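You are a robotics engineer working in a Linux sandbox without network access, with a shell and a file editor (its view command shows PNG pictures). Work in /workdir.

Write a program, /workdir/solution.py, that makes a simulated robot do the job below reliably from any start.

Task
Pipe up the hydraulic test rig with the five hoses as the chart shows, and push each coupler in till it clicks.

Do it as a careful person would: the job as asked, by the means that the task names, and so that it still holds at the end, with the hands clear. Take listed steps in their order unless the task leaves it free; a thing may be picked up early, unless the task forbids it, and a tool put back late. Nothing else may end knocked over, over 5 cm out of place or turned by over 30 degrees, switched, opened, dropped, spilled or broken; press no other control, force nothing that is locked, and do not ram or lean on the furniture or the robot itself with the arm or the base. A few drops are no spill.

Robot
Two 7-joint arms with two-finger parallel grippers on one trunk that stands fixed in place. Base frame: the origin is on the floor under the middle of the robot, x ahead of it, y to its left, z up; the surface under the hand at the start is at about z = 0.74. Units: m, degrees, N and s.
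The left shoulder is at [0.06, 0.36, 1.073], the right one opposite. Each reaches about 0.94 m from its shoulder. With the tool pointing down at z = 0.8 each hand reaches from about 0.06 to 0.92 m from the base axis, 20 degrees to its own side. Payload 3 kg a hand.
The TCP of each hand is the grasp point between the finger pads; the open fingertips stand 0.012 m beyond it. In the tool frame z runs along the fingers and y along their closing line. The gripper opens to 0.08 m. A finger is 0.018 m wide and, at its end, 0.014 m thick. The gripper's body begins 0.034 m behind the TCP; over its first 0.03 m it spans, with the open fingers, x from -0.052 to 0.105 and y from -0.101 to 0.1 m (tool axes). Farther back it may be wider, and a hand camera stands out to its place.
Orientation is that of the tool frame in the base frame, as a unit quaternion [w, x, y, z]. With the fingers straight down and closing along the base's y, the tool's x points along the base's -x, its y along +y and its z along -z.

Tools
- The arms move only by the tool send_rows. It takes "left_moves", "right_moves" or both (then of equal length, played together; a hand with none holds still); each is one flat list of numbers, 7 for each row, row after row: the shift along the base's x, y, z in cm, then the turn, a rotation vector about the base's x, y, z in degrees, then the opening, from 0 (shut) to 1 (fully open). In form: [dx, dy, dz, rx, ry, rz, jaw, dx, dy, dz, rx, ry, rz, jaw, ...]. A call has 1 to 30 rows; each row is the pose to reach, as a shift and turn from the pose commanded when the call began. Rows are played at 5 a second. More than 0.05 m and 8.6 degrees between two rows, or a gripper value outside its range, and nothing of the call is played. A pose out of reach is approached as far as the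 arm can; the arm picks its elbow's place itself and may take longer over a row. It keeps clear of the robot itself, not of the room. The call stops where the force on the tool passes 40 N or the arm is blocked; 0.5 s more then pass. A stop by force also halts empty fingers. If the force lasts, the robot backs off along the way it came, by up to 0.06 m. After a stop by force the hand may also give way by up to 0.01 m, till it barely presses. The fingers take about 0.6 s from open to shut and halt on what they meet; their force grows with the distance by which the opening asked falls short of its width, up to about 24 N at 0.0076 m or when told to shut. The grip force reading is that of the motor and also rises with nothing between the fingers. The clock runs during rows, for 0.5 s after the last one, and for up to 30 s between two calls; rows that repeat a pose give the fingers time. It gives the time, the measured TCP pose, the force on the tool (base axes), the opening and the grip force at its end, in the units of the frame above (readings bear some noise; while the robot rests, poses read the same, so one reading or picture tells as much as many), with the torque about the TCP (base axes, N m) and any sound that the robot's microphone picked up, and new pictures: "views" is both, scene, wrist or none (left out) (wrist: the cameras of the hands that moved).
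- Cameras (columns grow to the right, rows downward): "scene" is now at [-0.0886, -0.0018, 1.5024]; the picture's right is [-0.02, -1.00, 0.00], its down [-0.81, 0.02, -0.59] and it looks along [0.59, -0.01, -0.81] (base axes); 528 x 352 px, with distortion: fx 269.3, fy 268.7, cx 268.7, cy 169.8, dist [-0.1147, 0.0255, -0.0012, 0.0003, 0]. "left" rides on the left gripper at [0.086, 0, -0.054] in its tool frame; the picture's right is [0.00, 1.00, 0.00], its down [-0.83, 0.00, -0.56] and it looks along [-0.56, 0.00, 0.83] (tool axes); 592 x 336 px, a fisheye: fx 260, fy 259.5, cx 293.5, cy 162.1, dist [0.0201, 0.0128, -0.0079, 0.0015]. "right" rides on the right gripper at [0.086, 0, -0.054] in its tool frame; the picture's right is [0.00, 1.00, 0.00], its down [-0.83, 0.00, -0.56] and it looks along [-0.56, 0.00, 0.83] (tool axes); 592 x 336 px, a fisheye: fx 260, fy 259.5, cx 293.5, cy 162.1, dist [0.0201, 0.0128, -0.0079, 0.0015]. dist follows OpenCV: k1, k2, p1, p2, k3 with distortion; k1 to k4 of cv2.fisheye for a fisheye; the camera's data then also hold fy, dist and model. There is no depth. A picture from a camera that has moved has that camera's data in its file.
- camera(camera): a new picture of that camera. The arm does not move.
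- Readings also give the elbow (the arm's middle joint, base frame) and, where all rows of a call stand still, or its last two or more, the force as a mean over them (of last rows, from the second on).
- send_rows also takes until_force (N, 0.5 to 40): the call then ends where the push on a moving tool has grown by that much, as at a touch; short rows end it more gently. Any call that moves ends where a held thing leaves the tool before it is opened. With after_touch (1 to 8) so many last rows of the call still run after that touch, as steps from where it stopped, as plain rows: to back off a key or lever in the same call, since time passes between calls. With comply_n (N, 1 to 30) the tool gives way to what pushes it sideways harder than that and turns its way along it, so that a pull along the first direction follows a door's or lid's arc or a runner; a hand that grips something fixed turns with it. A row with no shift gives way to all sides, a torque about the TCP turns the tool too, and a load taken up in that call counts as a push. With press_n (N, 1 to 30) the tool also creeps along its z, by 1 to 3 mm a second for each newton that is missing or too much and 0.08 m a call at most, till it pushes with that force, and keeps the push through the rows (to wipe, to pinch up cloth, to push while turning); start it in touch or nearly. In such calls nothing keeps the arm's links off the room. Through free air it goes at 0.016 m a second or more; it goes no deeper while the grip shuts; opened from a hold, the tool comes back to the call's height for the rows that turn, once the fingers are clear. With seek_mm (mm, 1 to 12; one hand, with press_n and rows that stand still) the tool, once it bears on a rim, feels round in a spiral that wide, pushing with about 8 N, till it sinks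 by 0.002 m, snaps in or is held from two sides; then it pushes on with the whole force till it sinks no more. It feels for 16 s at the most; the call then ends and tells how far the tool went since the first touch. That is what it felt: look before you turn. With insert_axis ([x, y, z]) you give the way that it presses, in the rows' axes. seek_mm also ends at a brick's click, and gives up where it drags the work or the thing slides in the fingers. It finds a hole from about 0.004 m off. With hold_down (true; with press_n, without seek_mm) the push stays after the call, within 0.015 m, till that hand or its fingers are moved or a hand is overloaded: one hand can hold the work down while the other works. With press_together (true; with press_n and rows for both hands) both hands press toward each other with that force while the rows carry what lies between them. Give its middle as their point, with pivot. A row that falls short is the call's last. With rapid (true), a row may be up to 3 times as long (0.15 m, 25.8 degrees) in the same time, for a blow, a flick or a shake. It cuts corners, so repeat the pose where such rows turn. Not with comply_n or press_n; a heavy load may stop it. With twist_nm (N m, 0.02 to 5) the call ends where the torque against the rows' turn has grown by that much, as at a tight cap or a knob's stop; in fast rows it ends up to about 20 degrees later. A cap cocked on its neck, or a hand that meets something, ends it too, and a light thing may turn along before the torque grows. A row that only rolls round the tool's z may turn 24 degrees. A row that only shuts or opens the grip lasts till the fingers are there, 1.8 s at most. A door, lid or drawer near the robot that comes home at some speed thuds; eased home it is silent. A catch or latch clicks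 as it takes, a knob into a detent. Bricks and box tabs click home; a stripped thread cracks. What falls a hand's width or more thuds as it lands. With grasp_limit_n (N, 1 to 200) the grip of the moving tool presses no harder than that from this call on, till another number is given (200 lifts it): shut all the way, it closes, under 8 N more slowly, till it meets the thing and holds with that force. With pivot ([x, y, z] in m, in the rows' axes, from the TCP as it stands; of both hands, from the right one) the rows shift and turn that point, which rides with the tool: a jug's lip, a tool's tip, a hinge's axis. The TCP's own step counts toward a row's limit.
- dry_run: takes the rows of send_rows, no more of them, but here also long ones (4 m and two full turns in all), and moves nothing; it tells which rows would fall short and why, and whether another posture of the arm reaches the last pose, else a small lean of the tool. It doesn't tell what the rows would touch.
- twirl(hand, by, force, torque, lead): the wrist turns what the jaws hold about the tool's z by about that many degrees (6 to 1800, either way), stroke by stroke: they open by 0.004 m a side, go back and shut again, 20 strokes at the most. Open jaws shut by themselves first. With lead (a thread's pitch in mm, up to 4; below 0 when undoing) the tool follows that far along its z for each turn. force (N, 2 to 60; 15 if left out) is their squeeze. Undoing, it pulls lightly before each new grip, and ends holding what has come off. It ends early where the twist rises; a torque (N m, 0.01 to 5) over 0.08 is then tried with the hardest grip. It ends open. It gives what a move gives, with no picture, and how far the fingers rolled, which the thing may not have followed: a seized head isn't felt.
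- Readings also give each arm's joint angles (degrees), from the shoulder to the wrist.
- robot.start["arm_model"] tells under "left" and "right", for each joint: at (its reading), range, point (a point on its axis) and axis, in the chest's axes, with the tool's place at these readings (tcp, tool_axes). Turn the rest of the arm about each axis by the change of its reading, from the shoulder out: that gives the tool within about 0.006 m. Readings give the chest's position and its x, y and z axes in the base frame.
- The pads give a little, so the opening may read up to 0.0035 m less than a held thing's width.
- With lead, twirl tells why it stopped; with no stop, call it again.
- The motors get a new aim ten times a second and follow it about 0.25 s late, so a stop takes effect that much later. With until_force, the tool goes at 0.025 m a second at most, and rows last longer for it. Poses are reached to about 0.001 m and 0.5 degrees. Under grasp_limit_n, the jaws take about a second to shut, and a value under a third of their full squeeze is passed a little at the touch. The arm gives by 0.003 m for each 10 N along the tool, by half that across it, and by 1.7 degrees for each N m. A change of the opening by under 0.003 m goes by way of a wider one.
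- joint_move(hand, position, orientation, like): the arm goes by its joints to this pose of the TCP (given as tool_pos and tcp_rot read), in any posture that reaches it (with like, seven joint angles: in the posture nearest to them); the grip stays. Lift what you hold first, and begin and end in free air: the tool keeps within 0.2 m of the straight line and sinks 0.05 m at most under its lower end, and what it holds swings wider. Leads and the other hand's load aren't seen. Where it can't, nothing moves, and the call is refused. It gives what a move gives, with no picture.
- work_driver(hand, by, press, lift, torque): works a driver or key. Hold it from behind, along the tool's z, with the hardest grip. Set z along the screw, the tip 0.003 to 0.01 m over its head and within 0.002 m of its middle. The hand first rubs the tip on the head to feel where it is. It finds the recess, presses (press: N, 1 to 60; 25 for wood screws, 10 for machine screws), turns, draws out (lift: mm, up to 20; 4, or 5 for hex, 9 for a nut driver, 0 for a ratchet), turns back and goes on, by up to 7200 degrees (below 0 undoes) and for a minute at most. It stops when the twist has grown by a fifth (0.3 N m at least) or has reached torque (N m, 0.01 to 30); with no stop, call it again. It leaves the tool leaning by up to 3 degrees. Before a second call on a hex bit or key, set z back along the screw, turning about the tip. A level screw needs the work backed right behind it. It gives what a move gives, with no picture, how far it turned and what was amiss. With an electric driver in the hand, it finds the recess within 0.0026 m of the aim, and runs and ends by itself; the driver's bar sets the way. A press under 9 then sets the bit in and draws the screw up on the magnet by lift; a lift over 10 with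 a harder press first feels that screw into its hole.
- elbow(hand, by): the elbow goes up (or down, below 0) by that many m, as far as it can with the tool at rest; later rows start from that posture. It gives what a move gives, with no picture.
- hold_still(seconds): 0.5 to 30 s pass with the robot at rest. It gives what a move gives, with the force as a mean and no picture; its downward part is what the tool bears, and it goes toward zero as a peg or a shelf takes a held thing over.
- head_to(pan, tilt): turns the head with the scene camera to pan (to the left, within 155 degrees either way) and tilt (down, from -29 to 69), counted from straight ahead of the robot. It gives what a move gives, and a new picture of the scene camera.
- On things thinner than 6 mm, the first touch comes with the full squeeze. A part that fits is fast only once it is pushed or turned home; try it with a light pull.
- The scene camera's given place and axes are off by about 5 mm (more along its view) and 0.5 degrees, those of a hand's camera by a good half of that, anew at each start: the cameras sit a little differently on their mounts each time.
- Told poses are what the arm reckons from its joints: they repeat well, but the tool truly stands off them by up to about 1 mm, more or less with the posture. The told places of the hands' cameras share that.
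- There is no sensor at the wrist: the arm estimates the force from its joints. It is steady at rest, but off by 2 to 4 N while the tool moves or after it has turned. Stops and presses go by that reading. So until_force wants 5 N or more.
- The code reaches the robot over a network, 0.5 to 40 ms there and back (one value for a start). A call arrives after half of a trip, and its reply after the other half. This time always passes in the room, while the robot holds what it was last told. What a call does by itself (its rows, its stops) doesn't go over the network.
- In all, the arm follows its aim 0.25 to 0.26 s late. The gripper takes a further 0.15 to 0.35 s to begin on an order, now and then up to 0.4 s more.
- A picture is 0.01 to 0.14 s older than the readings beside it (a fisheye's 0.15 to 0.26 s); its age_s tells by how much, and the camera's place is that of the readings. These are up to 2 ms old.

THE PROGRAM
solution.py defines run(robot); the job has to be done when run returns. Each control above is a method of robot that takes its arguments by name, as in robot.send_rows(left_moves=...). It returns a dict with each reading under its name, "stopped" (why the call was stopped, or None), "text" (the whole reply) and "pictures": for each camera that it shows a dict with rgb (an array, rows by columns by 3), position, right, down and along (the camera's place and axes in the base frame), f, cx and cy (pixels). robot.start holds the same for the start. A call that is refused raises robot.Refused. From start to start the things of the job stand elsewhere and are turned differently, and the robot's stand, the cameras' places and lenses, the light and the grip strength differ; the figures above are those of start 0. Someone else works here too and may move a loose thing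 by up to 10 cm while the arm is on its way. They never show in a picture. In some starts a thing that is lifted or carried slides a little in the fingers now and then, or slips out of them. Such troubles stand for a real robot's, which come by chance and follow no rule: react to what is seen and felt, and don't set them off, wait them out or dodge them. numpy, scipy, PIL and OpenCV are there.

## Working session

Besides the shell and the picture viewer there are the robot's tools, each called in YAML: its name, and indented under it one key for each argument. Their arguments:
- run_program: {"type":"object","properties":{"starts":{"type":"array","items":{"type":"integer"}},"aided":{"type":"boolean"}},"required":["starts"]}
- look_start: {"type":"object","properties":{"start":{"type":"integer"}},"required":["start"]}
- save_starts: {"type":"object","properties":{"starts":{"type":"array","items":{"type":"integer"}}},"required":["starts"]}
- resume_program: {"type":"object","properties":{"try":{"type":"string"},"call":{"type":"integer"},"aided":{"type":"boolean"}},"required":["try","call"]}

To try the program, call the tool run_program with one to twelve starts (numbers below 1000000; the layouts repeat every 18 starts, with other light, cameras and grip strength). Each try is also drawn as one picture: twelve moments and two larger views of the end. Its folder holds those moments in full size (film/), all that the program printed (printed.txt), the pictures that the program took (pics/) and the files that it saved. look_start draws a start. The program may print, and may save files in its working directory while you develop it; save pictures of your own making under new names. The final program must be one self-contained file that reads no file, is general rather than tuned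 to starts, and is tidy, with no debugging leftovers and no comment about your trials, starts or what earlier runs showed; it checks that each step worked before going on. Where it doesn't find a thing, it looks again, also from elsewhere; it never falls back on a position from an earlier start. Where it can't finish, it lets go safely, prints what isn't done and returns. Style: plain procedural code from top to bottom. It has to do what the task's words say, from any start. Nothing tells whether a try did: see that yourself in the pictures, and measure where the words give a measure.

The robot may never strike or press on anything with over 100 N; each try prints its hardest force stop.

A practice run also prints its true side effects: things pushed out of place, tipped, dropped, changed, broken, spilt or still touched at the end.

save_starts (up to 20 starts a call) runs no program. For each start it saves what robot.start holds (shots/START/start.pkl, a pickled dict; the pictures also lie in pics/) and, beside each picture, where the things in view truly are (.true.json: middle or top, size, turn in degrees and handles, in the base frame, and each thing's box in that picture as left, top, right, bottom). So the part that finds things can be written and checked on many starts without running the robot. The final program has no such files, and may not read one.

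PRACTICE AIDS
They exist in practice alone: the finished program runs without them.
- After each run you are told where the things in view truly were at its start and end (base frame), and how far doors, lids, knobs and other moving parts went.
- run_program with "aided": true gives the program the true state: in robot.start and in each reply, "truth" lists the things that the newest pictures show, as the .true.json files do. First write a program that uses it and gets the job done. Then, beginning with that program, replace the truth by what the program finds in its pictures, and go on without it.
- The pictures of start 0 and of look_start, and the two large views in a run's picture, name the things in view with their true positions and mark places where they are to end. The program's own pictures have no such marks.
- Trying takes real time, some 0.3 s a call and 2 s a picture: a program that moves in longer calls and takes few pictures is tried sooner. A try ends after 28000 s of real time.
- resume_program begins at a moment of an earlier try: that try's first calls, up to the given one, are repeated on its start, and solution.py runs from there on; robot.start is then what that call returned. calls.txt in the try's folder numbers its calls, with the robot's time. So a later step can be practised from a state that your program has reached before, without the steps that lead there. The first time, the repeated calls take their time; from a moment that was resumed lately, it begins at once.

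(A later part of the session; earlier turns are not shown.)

run_program:
  starts: [124,125,126,127,128,129,130,131,132,133,134,135]

```text
start 124: the program ran to its end; ended at 503 s after 274 calls; force stops 0; side effects: none; picture: runs/059_start124/film.png
truly, at the start (base frame, m): blue hose middle [0.334, 0.054, 0.744]; blue hose coupler middle [0.345, 0.203, 0.746], turned 49.0 degrees; blue hose coupler middle [0.324, -0.096, 0.746], turned 53.0 degrees; red hose middle [0.484, 0.236, 0.744]; red hose coupler middle [0.487, 0.376, 0.746], turned 42.0 degrees; red hose coupler middle [0.48, 0.096, 0.746], turned 55.0 degrees; yellow hose middle [0.487, -0.199, 0.744]; yellow hose coupler middle [0.482, -0.054, 0.746], turned 63.0 degrees; yellow hose coupler middle [0.493, -0.343, 0.746], turned 53.0 degrees; green hose middle [0.438, 0.162, 0.744]; green hose coupler middle [0.412, 0.315, 0.746], turned 58.0 degrees; green hose coupler middle [0.464, 0.009, 0.746], turned 95.0 degrees; black hose middle [0.431, -0.215, 0.744]; black hose coupler middle [0.405, -0.037, 0.746], turned 70.0 degrees; black hose coupler middle [0.456, -0.393, 0.746], turned 104.0 degrees; hose chart middle [0.821, -0.113, 0.873], turned -98.0 degrees
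truly, at the end (base frame, m): blue hose middle [0.481, 0.159, 0.778]; blue hose coupler middle [0.551, 0.08, 0.79], turned 90.0 degrees; blue hose coupler middle [0.55, 0.245, 0.79], turned 90.0 degrees; red hose middle [0.482, 0.104, 0.775]; red hose coupler middle [0.551, 0.175, 0.79], turned -88.0 degrees; red hose coupler middle [0.55, 0.043, 0.79], turned -90.0 degrees; yellow hose middle [0.483, -0.077, 0.778]; yellow hose coupler middle [0.551, -0.145, 0.79], turned -11.0 degrees; yellow hose coupler middle [0.551, 0.006, 0.79], turned 94.0 degrees; green hose middle [0.481, -0.129, 0.782]; green hose coupler middle [0.55, -0.031, 0.79], turned -89.0 degrees; green hose coupler middle [0.55, -0.215, 0.789], turned -93.0 degrees; black hose middle [0.484, -0.197, 0.777]; black hose coupler middle [0.55, -0.32, 0.79], turned 90.0 degrees; black hose coupler middle [0.55, -0.068, 0.79], turned 90.0 degrees; hose chart middle [0.821, -0.113, 0.873], turned -98.0 degrees
All ten couplers are in.

start 125: the program ran to its end; ended at 584 s after 309 calls; force stops 0; side effects: none; picture: runs/059_start125/film.png
truly, at the start (base frame, m): blue hose middle [0.479, 0.172, 0.744]; blue hose coupler middle [0.477, 0.322, 0.746], turned 54.0 degrees; blue hose coupler middle [0.481, 0.022, 0.746], turned 58.0 degrees; red hose middle [0.635, 0.068, 0.744]; red hose coupler middle [0.614, 0.207, 0.746], turned 52.0 degrees; red hose coupler middle [0.665, -0.068, 0.746], turned 103.0 degrees; yellow hose middle [0.6, -0.149, 0.744]; yellow hose coupler middle [0.609, -0.004, 0.746], turned 38.0 degrees; yellow hose coupler middle [0.59, -0.293, 0.746], turned 61.0 degrees; green hose middle [0.601, 0.163, 0.744]; green hose coupler middle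 [0.547, 0.309, 0.746], turned 100.0 degrees; green hose coupler middle [0.659, 0.019, 0.747], turned -61.0 degrees; black hose middle [0.616, -0.212, 0.745]; black hose coupler middle [0.57, -0.038, 0.746], turned -11.0 degrees; black hose coupler middle [0.664, -0.386, 0.746], turned 175.0 degrees
truly, at the end (base frame, m): blue hose middle [0.631, 0.157, 0.776]; blue hose coupler middle [0.701, 0.08, 0.79], turned 94.0 degrees; blue hose coupler middle [0.7, 0.245, 0.789], turned -145.0 degrees; red hose middle [0.631, 0.103, 0.778]; red hose coupler middle [0.701, 0.043, 0.79], turned 104.0 degrees; red hose coupler middle [0.701, 0.175, 0.79], turned 152.0 degrees; yellow hose middle [0.631, -0.075, 0.78]; yellow hose coupler middle [0.701, -0.145, 0.79], turned 90.0 degrees; yellow hose coupler middle [0.701, 0.006, 0.79], turned 43.0 degrees; green hose middle [0.631, -0.126, 0.782]; green hose coupler middle [0.701, -0.031, 0.791], turned -122.0 degrees; green hose coupler middle [0.7, -0.215, 0.791], turned -87.0 degrees; black hose middle [0.633, -0.195, 0.777]; black hose coupler middle [0.701, -0.32, 0.79], turned 91.0 degrees; black hose coupler middle [0.7, -0.068, 0.79], turned 45.0 degrees; hose chart middle [0.965, -0.111, 0.873], turned -95.0 degrees
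All ten couplers are in.

start 126: the program ran to its end; ended at 594 s after 295 calls; force stops 0; side effects: none; picture: runs/059_start126/film.png
truly, at the start (base frame, m): blue hose middle [0.301, 0.231, 0.744]; blue hose coupler middle [0.307, 0.381, 0.746], turned 51.0 degrees; blue hose coupler middle [0.295, 0.081, 0.746], turned 55.0 degrees; red hose middle [0.456, 0.225, 0.749]; red hose coupler middle [0.451, 0.366, 0.746], turned 53.0 degrees; red hose coupler middle [0.465, 0.086, 0.746], turned -51.0 degrees; yellow hose middle [0.413, -0.227, 0.744]; yellow hose coupler middle [0.378, -0.086, 0.746], turned 74.0 degrees; yellow hose coupler middle [0.447, -0.368, 0.746], turned 65.0 degrees; green hose middle [0.483, 0.307, 0.744]; green hose coupler middle [0.511, 0.459, 0.746], turned 35.0 degrees; green hose coupler middle [0.454, 0.155, 0.746], turned -17.0 degrees; black hose middle [0.302, -0.221, 0.744]; black hose coupler middle [0.332, -0.044, 0.746], turned 52.0 degrees; black hose coupler middle [0.271, -0.398, 0.746], turned 86.0 degrees; hose chart middle [0.761, 0.026, 0.873], turned -96.0 degrees
truly, at the end (base frame, m): blue hose middle [0.43, 0.208, 0.779]; blue hose coupler middle [0.501, 0.13, 0.79], turned 89.0 degrees; blue hose coupler middle [0.501, 0.295, 0.79], turned 92.0 degrees; red hose middle [0.43, 0.155, 0.784]; red hose coupler middle [0.5, 0.093, 0.79], turned 85.0 degrees; red hose coupler middle [0.5, 0.225, 0.79], turned 83.0 degrees; yellow hose middle [0.432, -0.027, 0.78]; yellow hose coupler middle [0.5, -0.095, 0.79], turned -93.0 degrees; yellow hose coupler middle [0.501, 0.056, 0.79], turned -71.0 degrees; green hose middle [0.432, -0.071, 0.786]; green hose coupler middle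 [0.501, 0.019, 0.79], turned -90.0 degrees; green hose coupler middle [0.501, -0.165, 0.79], turned -90.0 degrees; black hose middle [0.434, -0.147, 0.776]; black hose coupler middle [0.501, -0.27, 0.79], turned 90.0 degrees; black hose coupler middle [0.501, -0.018, 0.79], turned 91.0 degrees; hose chart middle [0.761, 0.026, 0.873], turned -96.0 degrees
All ten couplers are in.

start 127: the program ran to its end; ended at 582 s after 319 calls; force stops 0; side effects: none; picture: runs/059_start127/film.png
truly, at the start (base frame, m): blue hose middle [0.415, 0.152, 0.744]; blue hose coupler middle [0.438, 0.3, 0.746], turned 44.0 degrees; blue hose coupler middle [0.393, 0.004, 0.746], turned 49.0 degrees; red hose middle [0.616, 0.316, 0.747]; red hose coupler middle [0.675, 0.444, 0.746], turned 5.0 degrees; red hose coupler middle [0.577, 0.182, 0.746], turned 119.0 degrees; yellow hose middle [0.509, -0.212, 0.745]; yellow hose coupler middle [0.431, -0.093, 0.746], turned 18.0 degrees; yellow hose coupler middle [0.556, -0.349, 0.746], turned 169.0 degrees; green hose middle [0.538, 0.246, 0.744]; green hose coupler middle [0.53, 0.4, 0.746], turned 51.0 degrees; green hose coupler middle [0.546, 0.091, 0.746], turned 89.0 degrees; black hose middle [0.493, -0.168, 0.744]; black hose coupler middle [0.503, 0.011, 0.746], turned 67.0 degrees; black hose coupler middle [0.48, -0.348, 0.746], turned 82.0 degrees
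truly, at the end (base frame, m): blue hose middle [0.532, 0.207, 0.774]; blue hose coupler middle [0.601, 0.13, 0.79], turned -90.0 degrees; blue hose coupler middle [0.6, 0.295, 0.79], turned 87.0 degrees; red hose middle [0.531, 0.159, 0.774]; red hose coupler middle [0.6, 0.225, 0.789], turned -86.0 degrees; red hose coupler middle [0.601, 0.093, 0.79], turned -90.0 degrees; yellow hose middle [0.532, -0.026, 0.781]; yellow hose coupler middle [0.6, -0.095, 0.79], turned 89.0 degrees; yellow hose coupler middle [0.601, 0.056, 0.79], turned 90.0 degrees; green hose middle [0.529, -0.07, 0.784]; green hose coupler middle [0.6, -0.165, 0.789], turned 94.0 degrees; green hose coupler middle [0.601, 0.019, 0.79], turned -71.0 degrees; black hose middle [0.534, -0.146, 0.778]; black hose coupler middle [0.601, -0.018, 0.79], turned -90.0 degrees; black hose coupler middle [0.601, -0.27, 0.79], turned -90.0 degrees
All ten couplers are in.

start 128: the program ran to its end; ended at 588 s after 334 calls; force stops 0; side effects: none; picture: runs/059_start128/film.png
truly, at the start (base frame, m): blue hose middle [0.435, 0.142, 0.744]; blue hose coupler middle [0.455, 0.291, 0.746], turned 41.0 degrees; blue hose coupler middle [0.424, -0.006, 0.746], turned 60.0 degrees; red hose middle [0.616, 0.225, 0.744]; red hose coupler middle [0.623, 0.365, 0.746], turned 40.0 degrees; red hose coupler middle [0.609, 0.085, 0.746], turned 53.0 degrees; yellow hose middle [0.479, -0.058, 0.744]; yellow hose coupler middle [0.449, 0.084, 0.746], turned 89.0 degrees; yellow hose coupler middle [0.523, -0.196, 0.746], turned 120.0 degrees; green hose middle [0.604, 0.348, 0.744]; green hose coupler middle [0.615, 0.503, 0.746], turned 44.0 degrees; green hose coupler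 middle [0.593, 0.193, 0.746], turned 82.0 degrees; black hose middle [0.576, -0.119, 0.744]; black hose coupler middle [0.54, 0.057, 0.746], turned 73.0 degrees; black hose coupler middle [0.611, -0.296, 0.746], turned 107.0 degrees
truly, at the end (base frame, m): blue hose middle [0.581, 0.257, 0.775]; blue hose coupler middle [0.65, 0.18, 0.79], turned -22.0 degrees; blue hose coupler middle [0.65, 0.345, 0.79], turned 164.0 degrees; red hose middle [0.582, 0.204, 0.777]; red hose coupler middle [0.65, 0.143, 0.79], turned 89.0 degrees; red hose coupler middle [0.651, 0.275, 0.79], turned -174.0 degrees; yellow hose middle [0.583, 0.022, 0.777]; yellow hose coupler middle [0.651, 0.106, 0.79], turned 77.0 degrees; yellow hose coupler middle [0.65, -0.045, 0.79], turned -7.0 degrees; green hose middle [0.582, -0.029, 0.779]; green hose coupler middle [0.65, 0.069, 0.79], turned -83.0 degrees; green hose coupler middle [0.65, -0.115, 0.79], turned 93.0 degrees; black hose middle [0.584, -0.096, 0.775]; black hose coupler middle [0.65, 0.032, 0.79], turned -88.0 degrees; black hose coupler middle [0.651, -0.22, 0.79], turned -89.0 degrees; hose chart middle [0.942, 0.002, 0.873], turned -87.0 degrees
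Trying anew: the right hand: stopped in row 7 (right hand): the held thing left the tool
All ten couplers are in.

start 129: the program ran to its end; ended at 569 s after 311 calls; force stops 0; side effects: none; picture: runs/059_start129/film.png
truly, at the start (base frame, m): blue hose middle [0.556, 0.169, 0.744]; blue hose coupler middle [0.533, 0.318, 0.746], turned 67.0 degrees; blue hose coupler middle [0.581, 0.021, 0.746], turned 61.0 degrees; red hose middle [0.661, 0.253, 0.744]; red hose coupler middle [0.643, 0.392, 0.746], turned 51.0 degrees; red hose coupler middle [0.679, 0.114, 0.746], turned 64.0 degrees; yellow hose middle [0.533, -0.043, 0.744]; yellow hose coupler middle [0.516, 0.101, 0.746], turned 67.0 degrees; yellow hose coupler middle [0.551, -0.187, 0.746], turned 59.0 degrees; green hose middle [0.56, 0.265, 0.744]; green hose coupler middle [0.523, 0.416, 0.746], turned 65.0 degrees; green hose coupler middle [0.596, 0.114, 0.746], turned 94.0 degrees; black hose middle [0.571, -0.227, 0.744]; black hose coupler middle [0.578, -0.047, 0.746], turned 63.0 degrees; black hose coupler middle [0.564, -0.407, 0.746], turned 94.0 degrees
truly, at the end (base frame, m): blue hose middle [0.63, 0.257, 0.778]; blue hose coupler middle [0.7, 0.345, 0.79], turned -36.0 degrees; blue hose coupler middle [0.7, 0.18, 0.79], turned -117.0 degrees; red hose middle [0.633, 0.199, 0.778]; red hose coupler middle [0.7, 0.143, 0.79], turned -64.0 degrees; red hose coupler middle [0.7, 0.275, 0.79], turned 89.0 degrees; yellow hose middle [0.632, 0.024, 0.775]; yellow hose coupler middle [0.7, -0.045, 0.79], turned -70.0 degrees; yellow hose coupler middle [0.699, 0.106, 0.79], turned -86.0 degrees; green hose middle [0.632, -0.03, 0.78]; green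 hose coupler middle [0.7, 0.069, 0.79], turned -72.0 degrees; green hose coupler middle [0.701, -0.115, 0.79], turned 90.0 degrees; black hose middle [0.634, -0.097, 0.774]; black hose coupler middle [0.701, 0.032, 0.79], turned -90.0 degrees; black hose coupler middle [0.7, -0.219, 0.789], turned -102.0 degrees; hose chart middle [0.989, 0.006, 0.873], turned -80.0 degrees
All ten couplers are in.

start 130: the program ran to its end; ended at 635 s after 316 calls; force stops 0; side effects: none; picture: runs/059_start130/film.png
truly, at the start (base frame, m): blue hose middle [0.379, 0.343, 0.744]; blue hose coupler middle [0.4, 0.491, 0.746], turned 7.0 degrees; blue hose coupler middle [0.357, 0.195, 0.746], turned 138.0 degrees; red hose middle [0.525, 0.261, 0.744]; red hose coupler middle [0.528, 0.401, 0.746], turned 42.0 degrees; red hose coupler middle [0.523, 0.121, 0.746], turned 55.0 degrees; yellow hose middle [0.517, -0.086, 0.744]; yellow hose coupler middle [0.5, 0.058, 0.746], turned 67.0 degrees; yellow hose coupler middle [0.534, -0.23, 0.746], turned 58.0 degrees; green hose middle [0.391, 0.222, 0.744]; green hose coupler middle [0.335, 0.363, 0.747], turned -55.0 degrees; green hose coupler middle [0.419, 0.069, 0.746], turned 26.0 degrees; black hose middle [0.424, -0.178, 0.744]; black hose coupler middle [0.422, 0.002, 0.746], turned 63.0 degrees; black hose coupler middle [0.426, -0.358, 0.746], turned 96.0 degrees
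truly, at the end (base frame, m): blue hose middle [0.48, 0.257, 0.78]; blue hose coupler middle [0.551, 0.18, 0.79], turned 155.0 degrees; blue hose coupler middle [0.551, 0.345, 0.79], turned 65.0 degrees; red hose middle [0.481, 0.202, 0.778]; red hose coupler middle [0.55, 0.143, 0.79], turned 101.0 degrees; red hose coupler middle [0.55, 0.275, 0.79], turned 71.0 degrees; yellow hose middle [0.482, 0.022, 0.783]; yellow hose coupler middle [0.551, 0.106, 0.79], turned -140.0 degrees; yellow hose coupler middle [0.55, -0.045, 0.791], turned 9.0 degrees; green hose middle [0.483, -0.029, 0.777]; green hose coupler middle [0.551, 0.069, 0.79], turned -147.0 degrees; green hose coupler middle [0.551, -0.115, 0.79], turned -118.0 degrees; black hose middle [0.484, -0.098, 0.779]; black hose coupler middle [0.551, -0.22, 0.79], turned 91.0 degrees; black hose coupler middle [0.551, 0.032, 0.791], turned 89.0 degrees; hose chart middle [0.816, 0.067, 0.873], turned -92.0 degrees
All ten couplers are in.

start 131: the program ran to its end; ended at 487 s after 276 calls; force stops 0; side effects: none; picture: runs/059_start131/film.png
truly, at the start (base frame, m): blue hose middle [0.406, 0.181, 0.744]; blue hose coupler middle [0.407, 0.331, 0.746], turned 53.0 degrees; blue hose coupler middle [0.406, 0.031, 0.746], turned 57.0 degrees; red hose middle [0.547, 0.216, 0.744]; red hose coupler middle [0.516, 0.353, 0.746], turned 104.0 degrees; red hose coupler middle [0.578, 0.078, 0.746], turned 116.0 degrees; yellow hose middle [0.566, -0.158, 0.744]; yellow hose coupler middle [0.557, -0.013, 0.746], turned 64.0 degrees; yellow hose coupler middle [0.575, -0.302, 0.746], turned 55.0 degrees; green hose middle [0.547, 0.201, 0.745]; green hose coupler middle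 [0.587, 0.349, 0.746], turned 151.0 degrees; green hose coupler middle [0.485, 0.059, 0.746], turned -22.0 degrees; black hose middle [0.456, -0.288, 0.744]; black hose coupler middle [0.43, -0.11, 0.746], turned 70.0 degrees; black hose coupler middle [0.482, -0.467, 0.746], turned 104.0 degrees; hose chart middle [0.886, -0.106, 0.873], turned -80.0 degrees
truly, at the end (base frame, m): blue hose middle [0.531, 0.157, 0.776]; blue hose coupler middle [0.601, 0.08, 0.79], turned 97.0 degrees; blue hose coupler middle [0.601, 0.245, 0.79], turned 113.0 degrees; red hose middle [0.532, 0.103, 0.777]; red hose coupler middle [0.6, 0.175, 0.79], turned -90.0 degrees; red hose coupler middle [0.601, 0.043, 0.79], turned -90.0 degrees; yellow hose middle [0.532, -0.077, 0.779]; yellow hose coupler middle [0.6, -0.145, 0.79], turned -163.0 degrees; yellow hose coupler middle [0.6, 0.006, 0.79], turned 77.0 degrees; green hose middle [0.531, -0.129, 0.782]; green hose coupler middle [0.6, -0.031, 0.79], turned -91.0 degrees; green hose coupler middle [0.6, -0.215, 0.789], turned -95.0 degrees; black hose middle [0.533, -0.197, 0.778]; black hose coupler middle [0.6, -0.068, 0.79], turned -91.0 degrees; black hose coupler middle [0.6, -0.32, 0.79], turned -89.0 degrees; hose chart middle [0.886, -0.106, 0.873], turned -80.0 degrees
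All ten couplers are in.

start 132: the program ran to its end; ended at 514 s after 295 calls; force stops 0; side effects: none; picture: runs/059_start132/film.png
truly, at the start (base frame, m): blue hose middle [0.416, 0.248, 0.744]; blue hose coupler middle [0.414, 0.398, 0.746], turned 54.0 degrees; blue hose coupler middle [0.417, 0.098, 0.746], turned 58.0 degrees; red hose middle [0.647, 0.291, 0.746]; red hose coupler middle [0.711, 0.417, 0.746], turned -31.0 degrees; red hose coupler middle [0.607, 0.157, 0.746], turned 125.0 degrees; yellow hose middle [0.558, -0.122, 0.744]; yellow hose coupler middle [0.608, 0.014, 0.746], turned 40.0 degrees; yellow hose coupler middle [0.509, -0.258, 0.746], turned 31.0 degrees; green hose middle [0.507, 0.219, 0.744]; green hose coupler middle [0.486, 0.373, 0.746], turned 56.0 degrees; green hose coupler middle [0.529, 0.066, 0.746], turned 94.0 degrees; black hose middle [0.466, -0.232, 0.744]; black hose coupler middle [0.433, -0.055, 0.746], turned 72.0 degrees; black hose coupler middle [0.498, -0.409, 0.746], turned 106.0 degrees; hose chart middle [0.908, -0.11, 0.873], turned -96.0 degrees
truly, at the end (base frame, m): blue hose middle [0.581, 0.207, 0.777]; blue hose coupler middle [0.651, 0.13, 0.79], turned -85.0 degrees; blue hose coupler middle [0.65, 0.295, 0.79], turned 106.0 degrees; red hose middle [0.58, 0.16, 0.778]; red hose coupler middle [0.65, 0.225, 0.79], turned 97.0 degrees; red hose coupler middle [0.65, 0.093, 0.79], turned -114.0 degrees; yellow hose middle [0.582, -0.028, 0.78]; yellow hose coupler middle [0.65, 0.056, 0.79], turned -148.0 degrees; yellow hose coupler middle [0.65, -0.095, 0.79], turned 88.0 degrees; green hose middle [0.583, -0.079, 0.778]; green hose coupler middle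 [0.651, 0.019, 0.79], turned -163.0 degrees; green hose coupler middle [0.65, -0.165, 0.79], turned 9.0 degrees; black hose middle [0.583, -0.148, 0.78]; black hose coupler middle [0.65, -0.018, 0.791], turned -91.0 degrees; black hose coupler middle [0.651, -0.27, 0.79], turned -88.0 degrees; hose chart middle [0.908, -0.11, 0.873], turned -96.0 degrees
All ten couplers are in.

start 133: the program ran to its end; ended at 516 s after 292 calls; force stops 0; side effects: none; picture: runs/059_start133/film.png
truly, at the start (base frame, m): blue hose middle [0.418, 0.336, 0.744]; blue hose coupler middle [0.401, 0.485, 0.746], turned 60.0 degrees; blue hose coupler middle [0.436, 0.187, 0.746], turned 64.0 degrees; red hose middle [0.545, 0.255, 0.744]; red hose coupler middle [0.539, 0.394, 0.746], turned 45.0 degrees; red hose coupler middle [0.55, 0.115, 0.746], turned 58.0 degrees; yellow hose middle [0.535, -0.162, 0.744]; yellow hose coupler middle [0.574, -0.023, 0.746], turned 120.0 degrees; yellow hose coupler middle [0.496, -0.302, 0.747], turned 40.0 degrees; green hose middle [0.489, 0.175, 0.744]; green hose coupler middle [0.495, 0.329, 0.746], turned 46.0 degrees; green hose coupler middle [0.483, 0.02, 0.746], turned 84.0 degrees; black hose middle [0.462, -0.22, 0.743]; black hose coupler middle [0.399, -0.051, 0.746], turned 93.0 degrees; black hose coupler middle [0.525, -0.388, 0.747], turned 115.0 degrees
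truly, at the end (base frame, m): blue hose middle [0.53, 0.258, 0.778]; blue hose coupler middle [0.6, 0.18, 0.79], turned 85.0 degrees; blue hose coupler middle [0.6, 0.345, 0.79], turned 135.0 degrees; red hose middle [0.532, 0.203, 0.776]; red hose coupler middle [0.6, 0.275, 0.79], turned -93.0 degrees; red hose coupler middle [0.6, 0.143, 0.79], turned -89.0 degrees; yellow hose middle [0.533, 0.023, 0.779]; yellow hose coupler middle [0.601, 0.106, 0.79], turned 92.0 degrees; yellow hose coupler middle [0.601, -0.045, 0.79], turned 90.0 degrees; green hose middle [0.533, -0.029, 0.776]; green hose coupler middle [0.601, 0.069, 0.79], turned 85.0 degrees; green hose coupler middle [0.6, -0.115, 0.79], turned 98.0 degrees; black hose middle [0.533, -0.097, 0.778]; black hose coupler middle [0.6, -0.22, 0.79], turned 89.0 degrees; black hose coupler middle [0.601, 0.032, 0.79], turned 90.0 degrees; hose chart middle [0.86, 0.016, 0.873], turned -92.0 degrees
Trying anew: the left hand: stopped in row 8 (left hand): the held thing left the tool
Trying anew: the right hand: stopped in row 7 (right hand): the held thing left the tool
All ten couplers are in.

start 134: the program ran to its end; ended at 581 s after 305 calls; force stops 0; side effects: none; picture: runs/059_start134/film.png
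truly, at the start (base frame, m): blue hose middle [0.362, 0.321, 0.744]; blue hose coupler middle [0.361, 0.471, 0.746], turned 53.0 degrees; blue hose coupler middle [0.363, 0.172, 0.746], turned 58.0 degrees; red hose middle [0.501, 0.283, 0.744]; red hose coupler middle [0.504, 0.423, 0.746], turned -41.0 degrees; red hose coupler middle [0.496, 0.143, 0.746], turned 45.0 degrees; yellow hose middle [0.479, -0.176, 0.744]; yellow hose coupler middle [0.475, -0.031, 0.746], turned 62.0 degrees; yellow hose coupler middle [0.483, -0.321, 0.746], turned 53.0 degrees; green hose middle [0.507, 0.383, 0.744]; green hose coupler middle [0.502, 0.538, 0.746], turned 65.0 degrees; green hose coupler middle [0.513, 0.229, 0.747], turned -84.0 degrees; black hose middle [0.37, -0.072, 0.744]; black hose coupler middle [0.347, 0.107, 0.746], turned 69.0 degrees; black hose coupler middle [0.393, -0.251, 0.746], turned 103.0 degrees; hose chart middle [0.821, -0.03, 0.873], turned -86.0 degrees
truly, at the end (base frame, m): blue hose middle [0.481, 0.258, 0.777]; blue hose coupler middle [0.55, 0.18, 0.79], turned 87.0 degrees; blue hose coupler middle [0.55, 0.345, 0.79], turned -112.0 degrees; red hose middle [0.481, 0.203, 0.777]; red hose coupler middle [0.55, 0.143, 0.79], turned 90.0 degrees; red hose coupler middle [0.55, 0.275, 0.79], turned 154.0 degrees; yellow hose middle [0.483, 0.022, 0.778]; yellow hose coupler middle [0.551, 0.106, 0.79], turned -90.0 degrees; yellow hose coupler middle [0.551, -0.045, 0.79], turned -98.0 degrees; green hose middle [0.485, -0.028, 0.783]; green hose coupler middle [0.55, 0.069, 0.79], turned -90.0 degrees; green hose coupler middle [0.55, -0.115, 0.79], turned 95.0 degrees; black hose middle [0.485, -0.098, 0.773]; black hose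 coupler middle [0.551, -0.22, 0.79], turned 83.0 degrees; black hose coupler middle [0.551, 0.032, 0.79], turned 91.0 degrees; hose chart middle [0.821, -0.03, 0.873], turned -86.0 degrees
All ten couplers are in.

start 135: the program ran to its end; ended at 528 s after 301 calls; force stops 0; side effects: none; picture: runs/059_start135/film.png
truly, at the start (base frame, m): blue hose middle [0.424, 0.201, 0.744]; blue hose coupler middle [0.42, 0.351, 0.746], turned 55.0 degrees; blue hose coupler middle [0.428, 0.051, 0.746], turned 59.0 degrees; red hose middle [0.592, 0.252, 0.744]; red hose coupler middle [0.658, 0.377, 0.746], turned 27.0 degrees; red hose coupler middle [0.549, 0.119, 0.746], turned 67.0 degrees; yellow hose middle [0.536, -0.251, 0.744]; yellow hose coupler middle [0.54, -0.106, 0.746], turned 59.0 degrees; yellow hose coupler middle [0.531, -0.396, 0.746], turned 50.0 degrees; green hose middle [0.466, 0.082, 0.744]; green hose coupler middle [0.449, 0.236, 0.746], turned 54.0 degrees; green hose coupler middle [0.482, -0.072, 0.746], turned 92.0 degrees; black hose middle [0.503, -0.341, 0.744]; black hose coupler middle [0.472, -0.163, 0.746], turned 75.0 degrees; black hose coupler middle [0.533, -0.518, 0.746], turned 105.0 degrees
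truly, at the end (base frame, m): blue hose middle [0.532, 0.157, 0.774]; blue hose coupler middle [0.6, 0.245, 0.79], turned -87.0 degrees; blue hose coupler middle [0.6, 0.08, 0.79], turned 145.0 degrees; red hose middle [0.531, 0.11, 0.776]; red hose coupler middle [0.6, 0.175, 0.79], turned -79.0 degrees; red hose coupler middle [0.601, 0.043, 0.79], turned -89.0 degrees; yellow hose middle [0.532, -0.078, 0.782]; yellow hose coupler middle [0.601, 0.006, 0.79], turned -152.0 degrees; yellow hose coupler middle [0.601, -0.145, 0.79], turned 20.0 degrees; green hose middle [0.534, -0.129, 0.775]; green hose coupler middle [0.601, -0.031, 0.79], turned 56.0 degrees; green hose coupler middle [0.6, -0.215, 0.79], turned 91.0 degrees; black hose middle [0.532, -0.197, 0.777]; black hose coupler middle [0.601, -0.068, 0.79], turned -89.0 degrees; black hose coupler middle [0.6, -0.32, 0.79], turned -92.0 degrees; hose chart middle [0.882, 0.039, 0.873], turned -91.0 degrees
All ten couplers are in.
```

```bash
cd /workdir && cmp solution.py tmp/final_v2.py && echo same; ls runs/059_start133; sed -n 60,64p runs/059_start133/calls.txt | cut -c1-220; for d in runs/059_*; do echo "$d snap $(grep -c -i -E 'snap|click' $d/calls.txt) thud $(grep -c -i thud $d/calls.txt) slips $(grep -c 'left the tool' $d/printed.txt)"; done; echo; for d in runs/058_*; do echo "$d thud $(grep -c -i thud $d/log.txt)"; done
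```

```text
same
calls.txt
film
film.png
pics
printed.txt
solution.py
60 98.8 s send_rows
61 99.9 s send_rows
62 101.0 s send_rows
63 103.0 s joint_move
64 104.7 s send_rows
runs/059_start124 snap 0 thud 0 slips 0
runs/059_start125 snap 0 thud 0 slips 0
runs/059_start126 snap 0 thud 0 slips 0
runs/059_start127 snap 0 thud 0 slips 0
runs/059_start128 snap 0 thud 0 slips 1
runs/059_start129 snap 0 thud 0 slips 0
runs/059_start130 snap 0 thud 0 slips 0
runs/059_start131 snap 0 thud 0 slips 0
runs/059_start132 snap 0 thud 0 slips 0
runs/059_start133 snap 0 thud 0 slips 2
runs/059_start134 snap 0 thud 0 slips 0
runs/059_start135 snap 0 thud 0 slips 0

runs/058_start112 thud 0
runs/058_start113 thud 0
runs/058_start114 thud 1
runs/058_start115 thud 1
runs/058_start116 thud 0
runs/058_start117 thud 0
runs/058_start118 thud 1
runs/058_start119 thud 0
runs/058_start120 thud 0
runs/058_start121 thud 0
runs/058_start122 thud 0
runs/058_start123 thud 1
```

View /workdir/runs/059_start133/film.png

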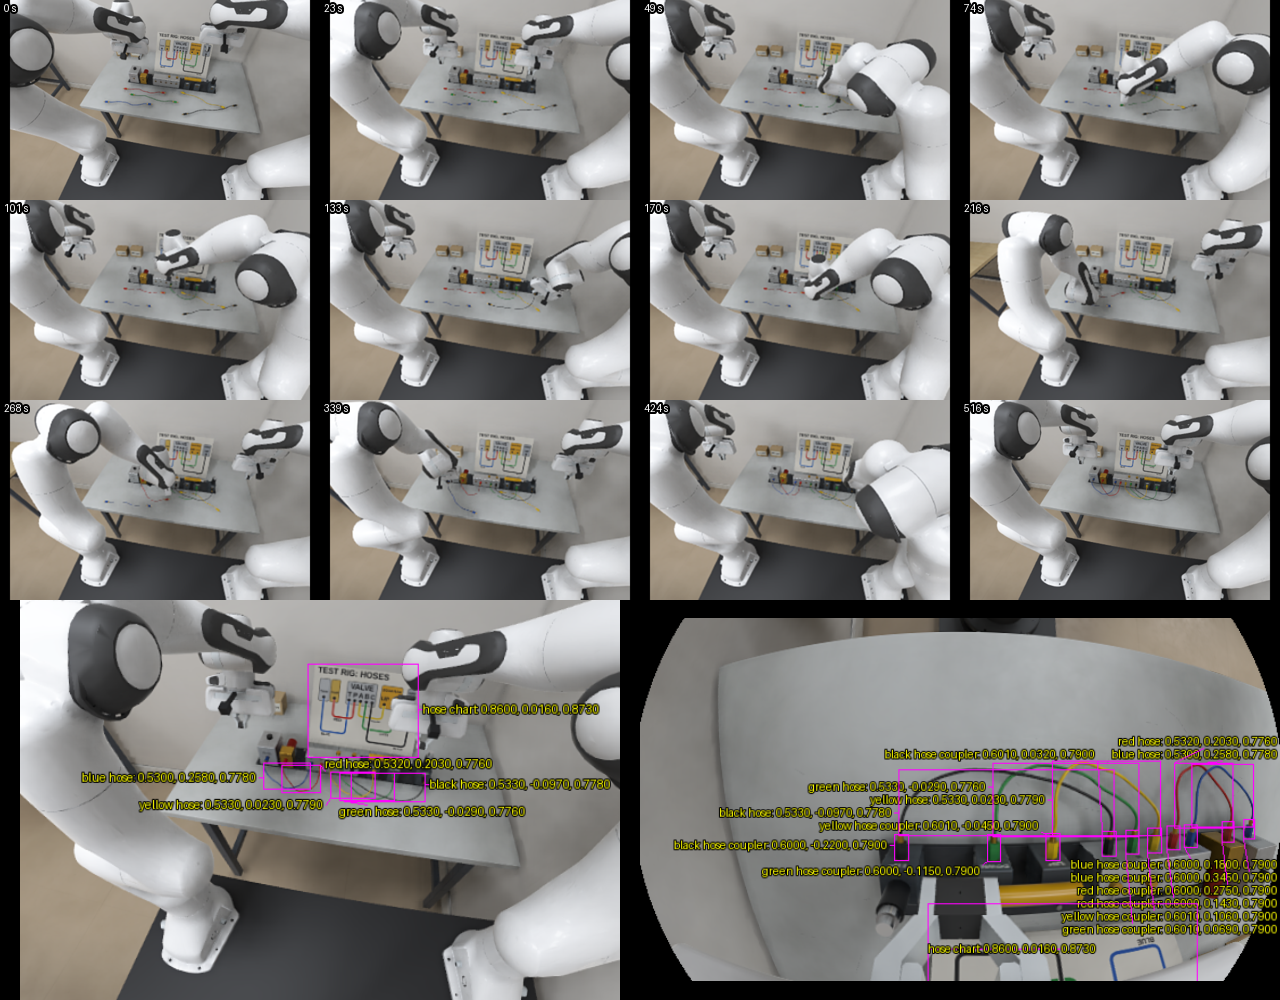

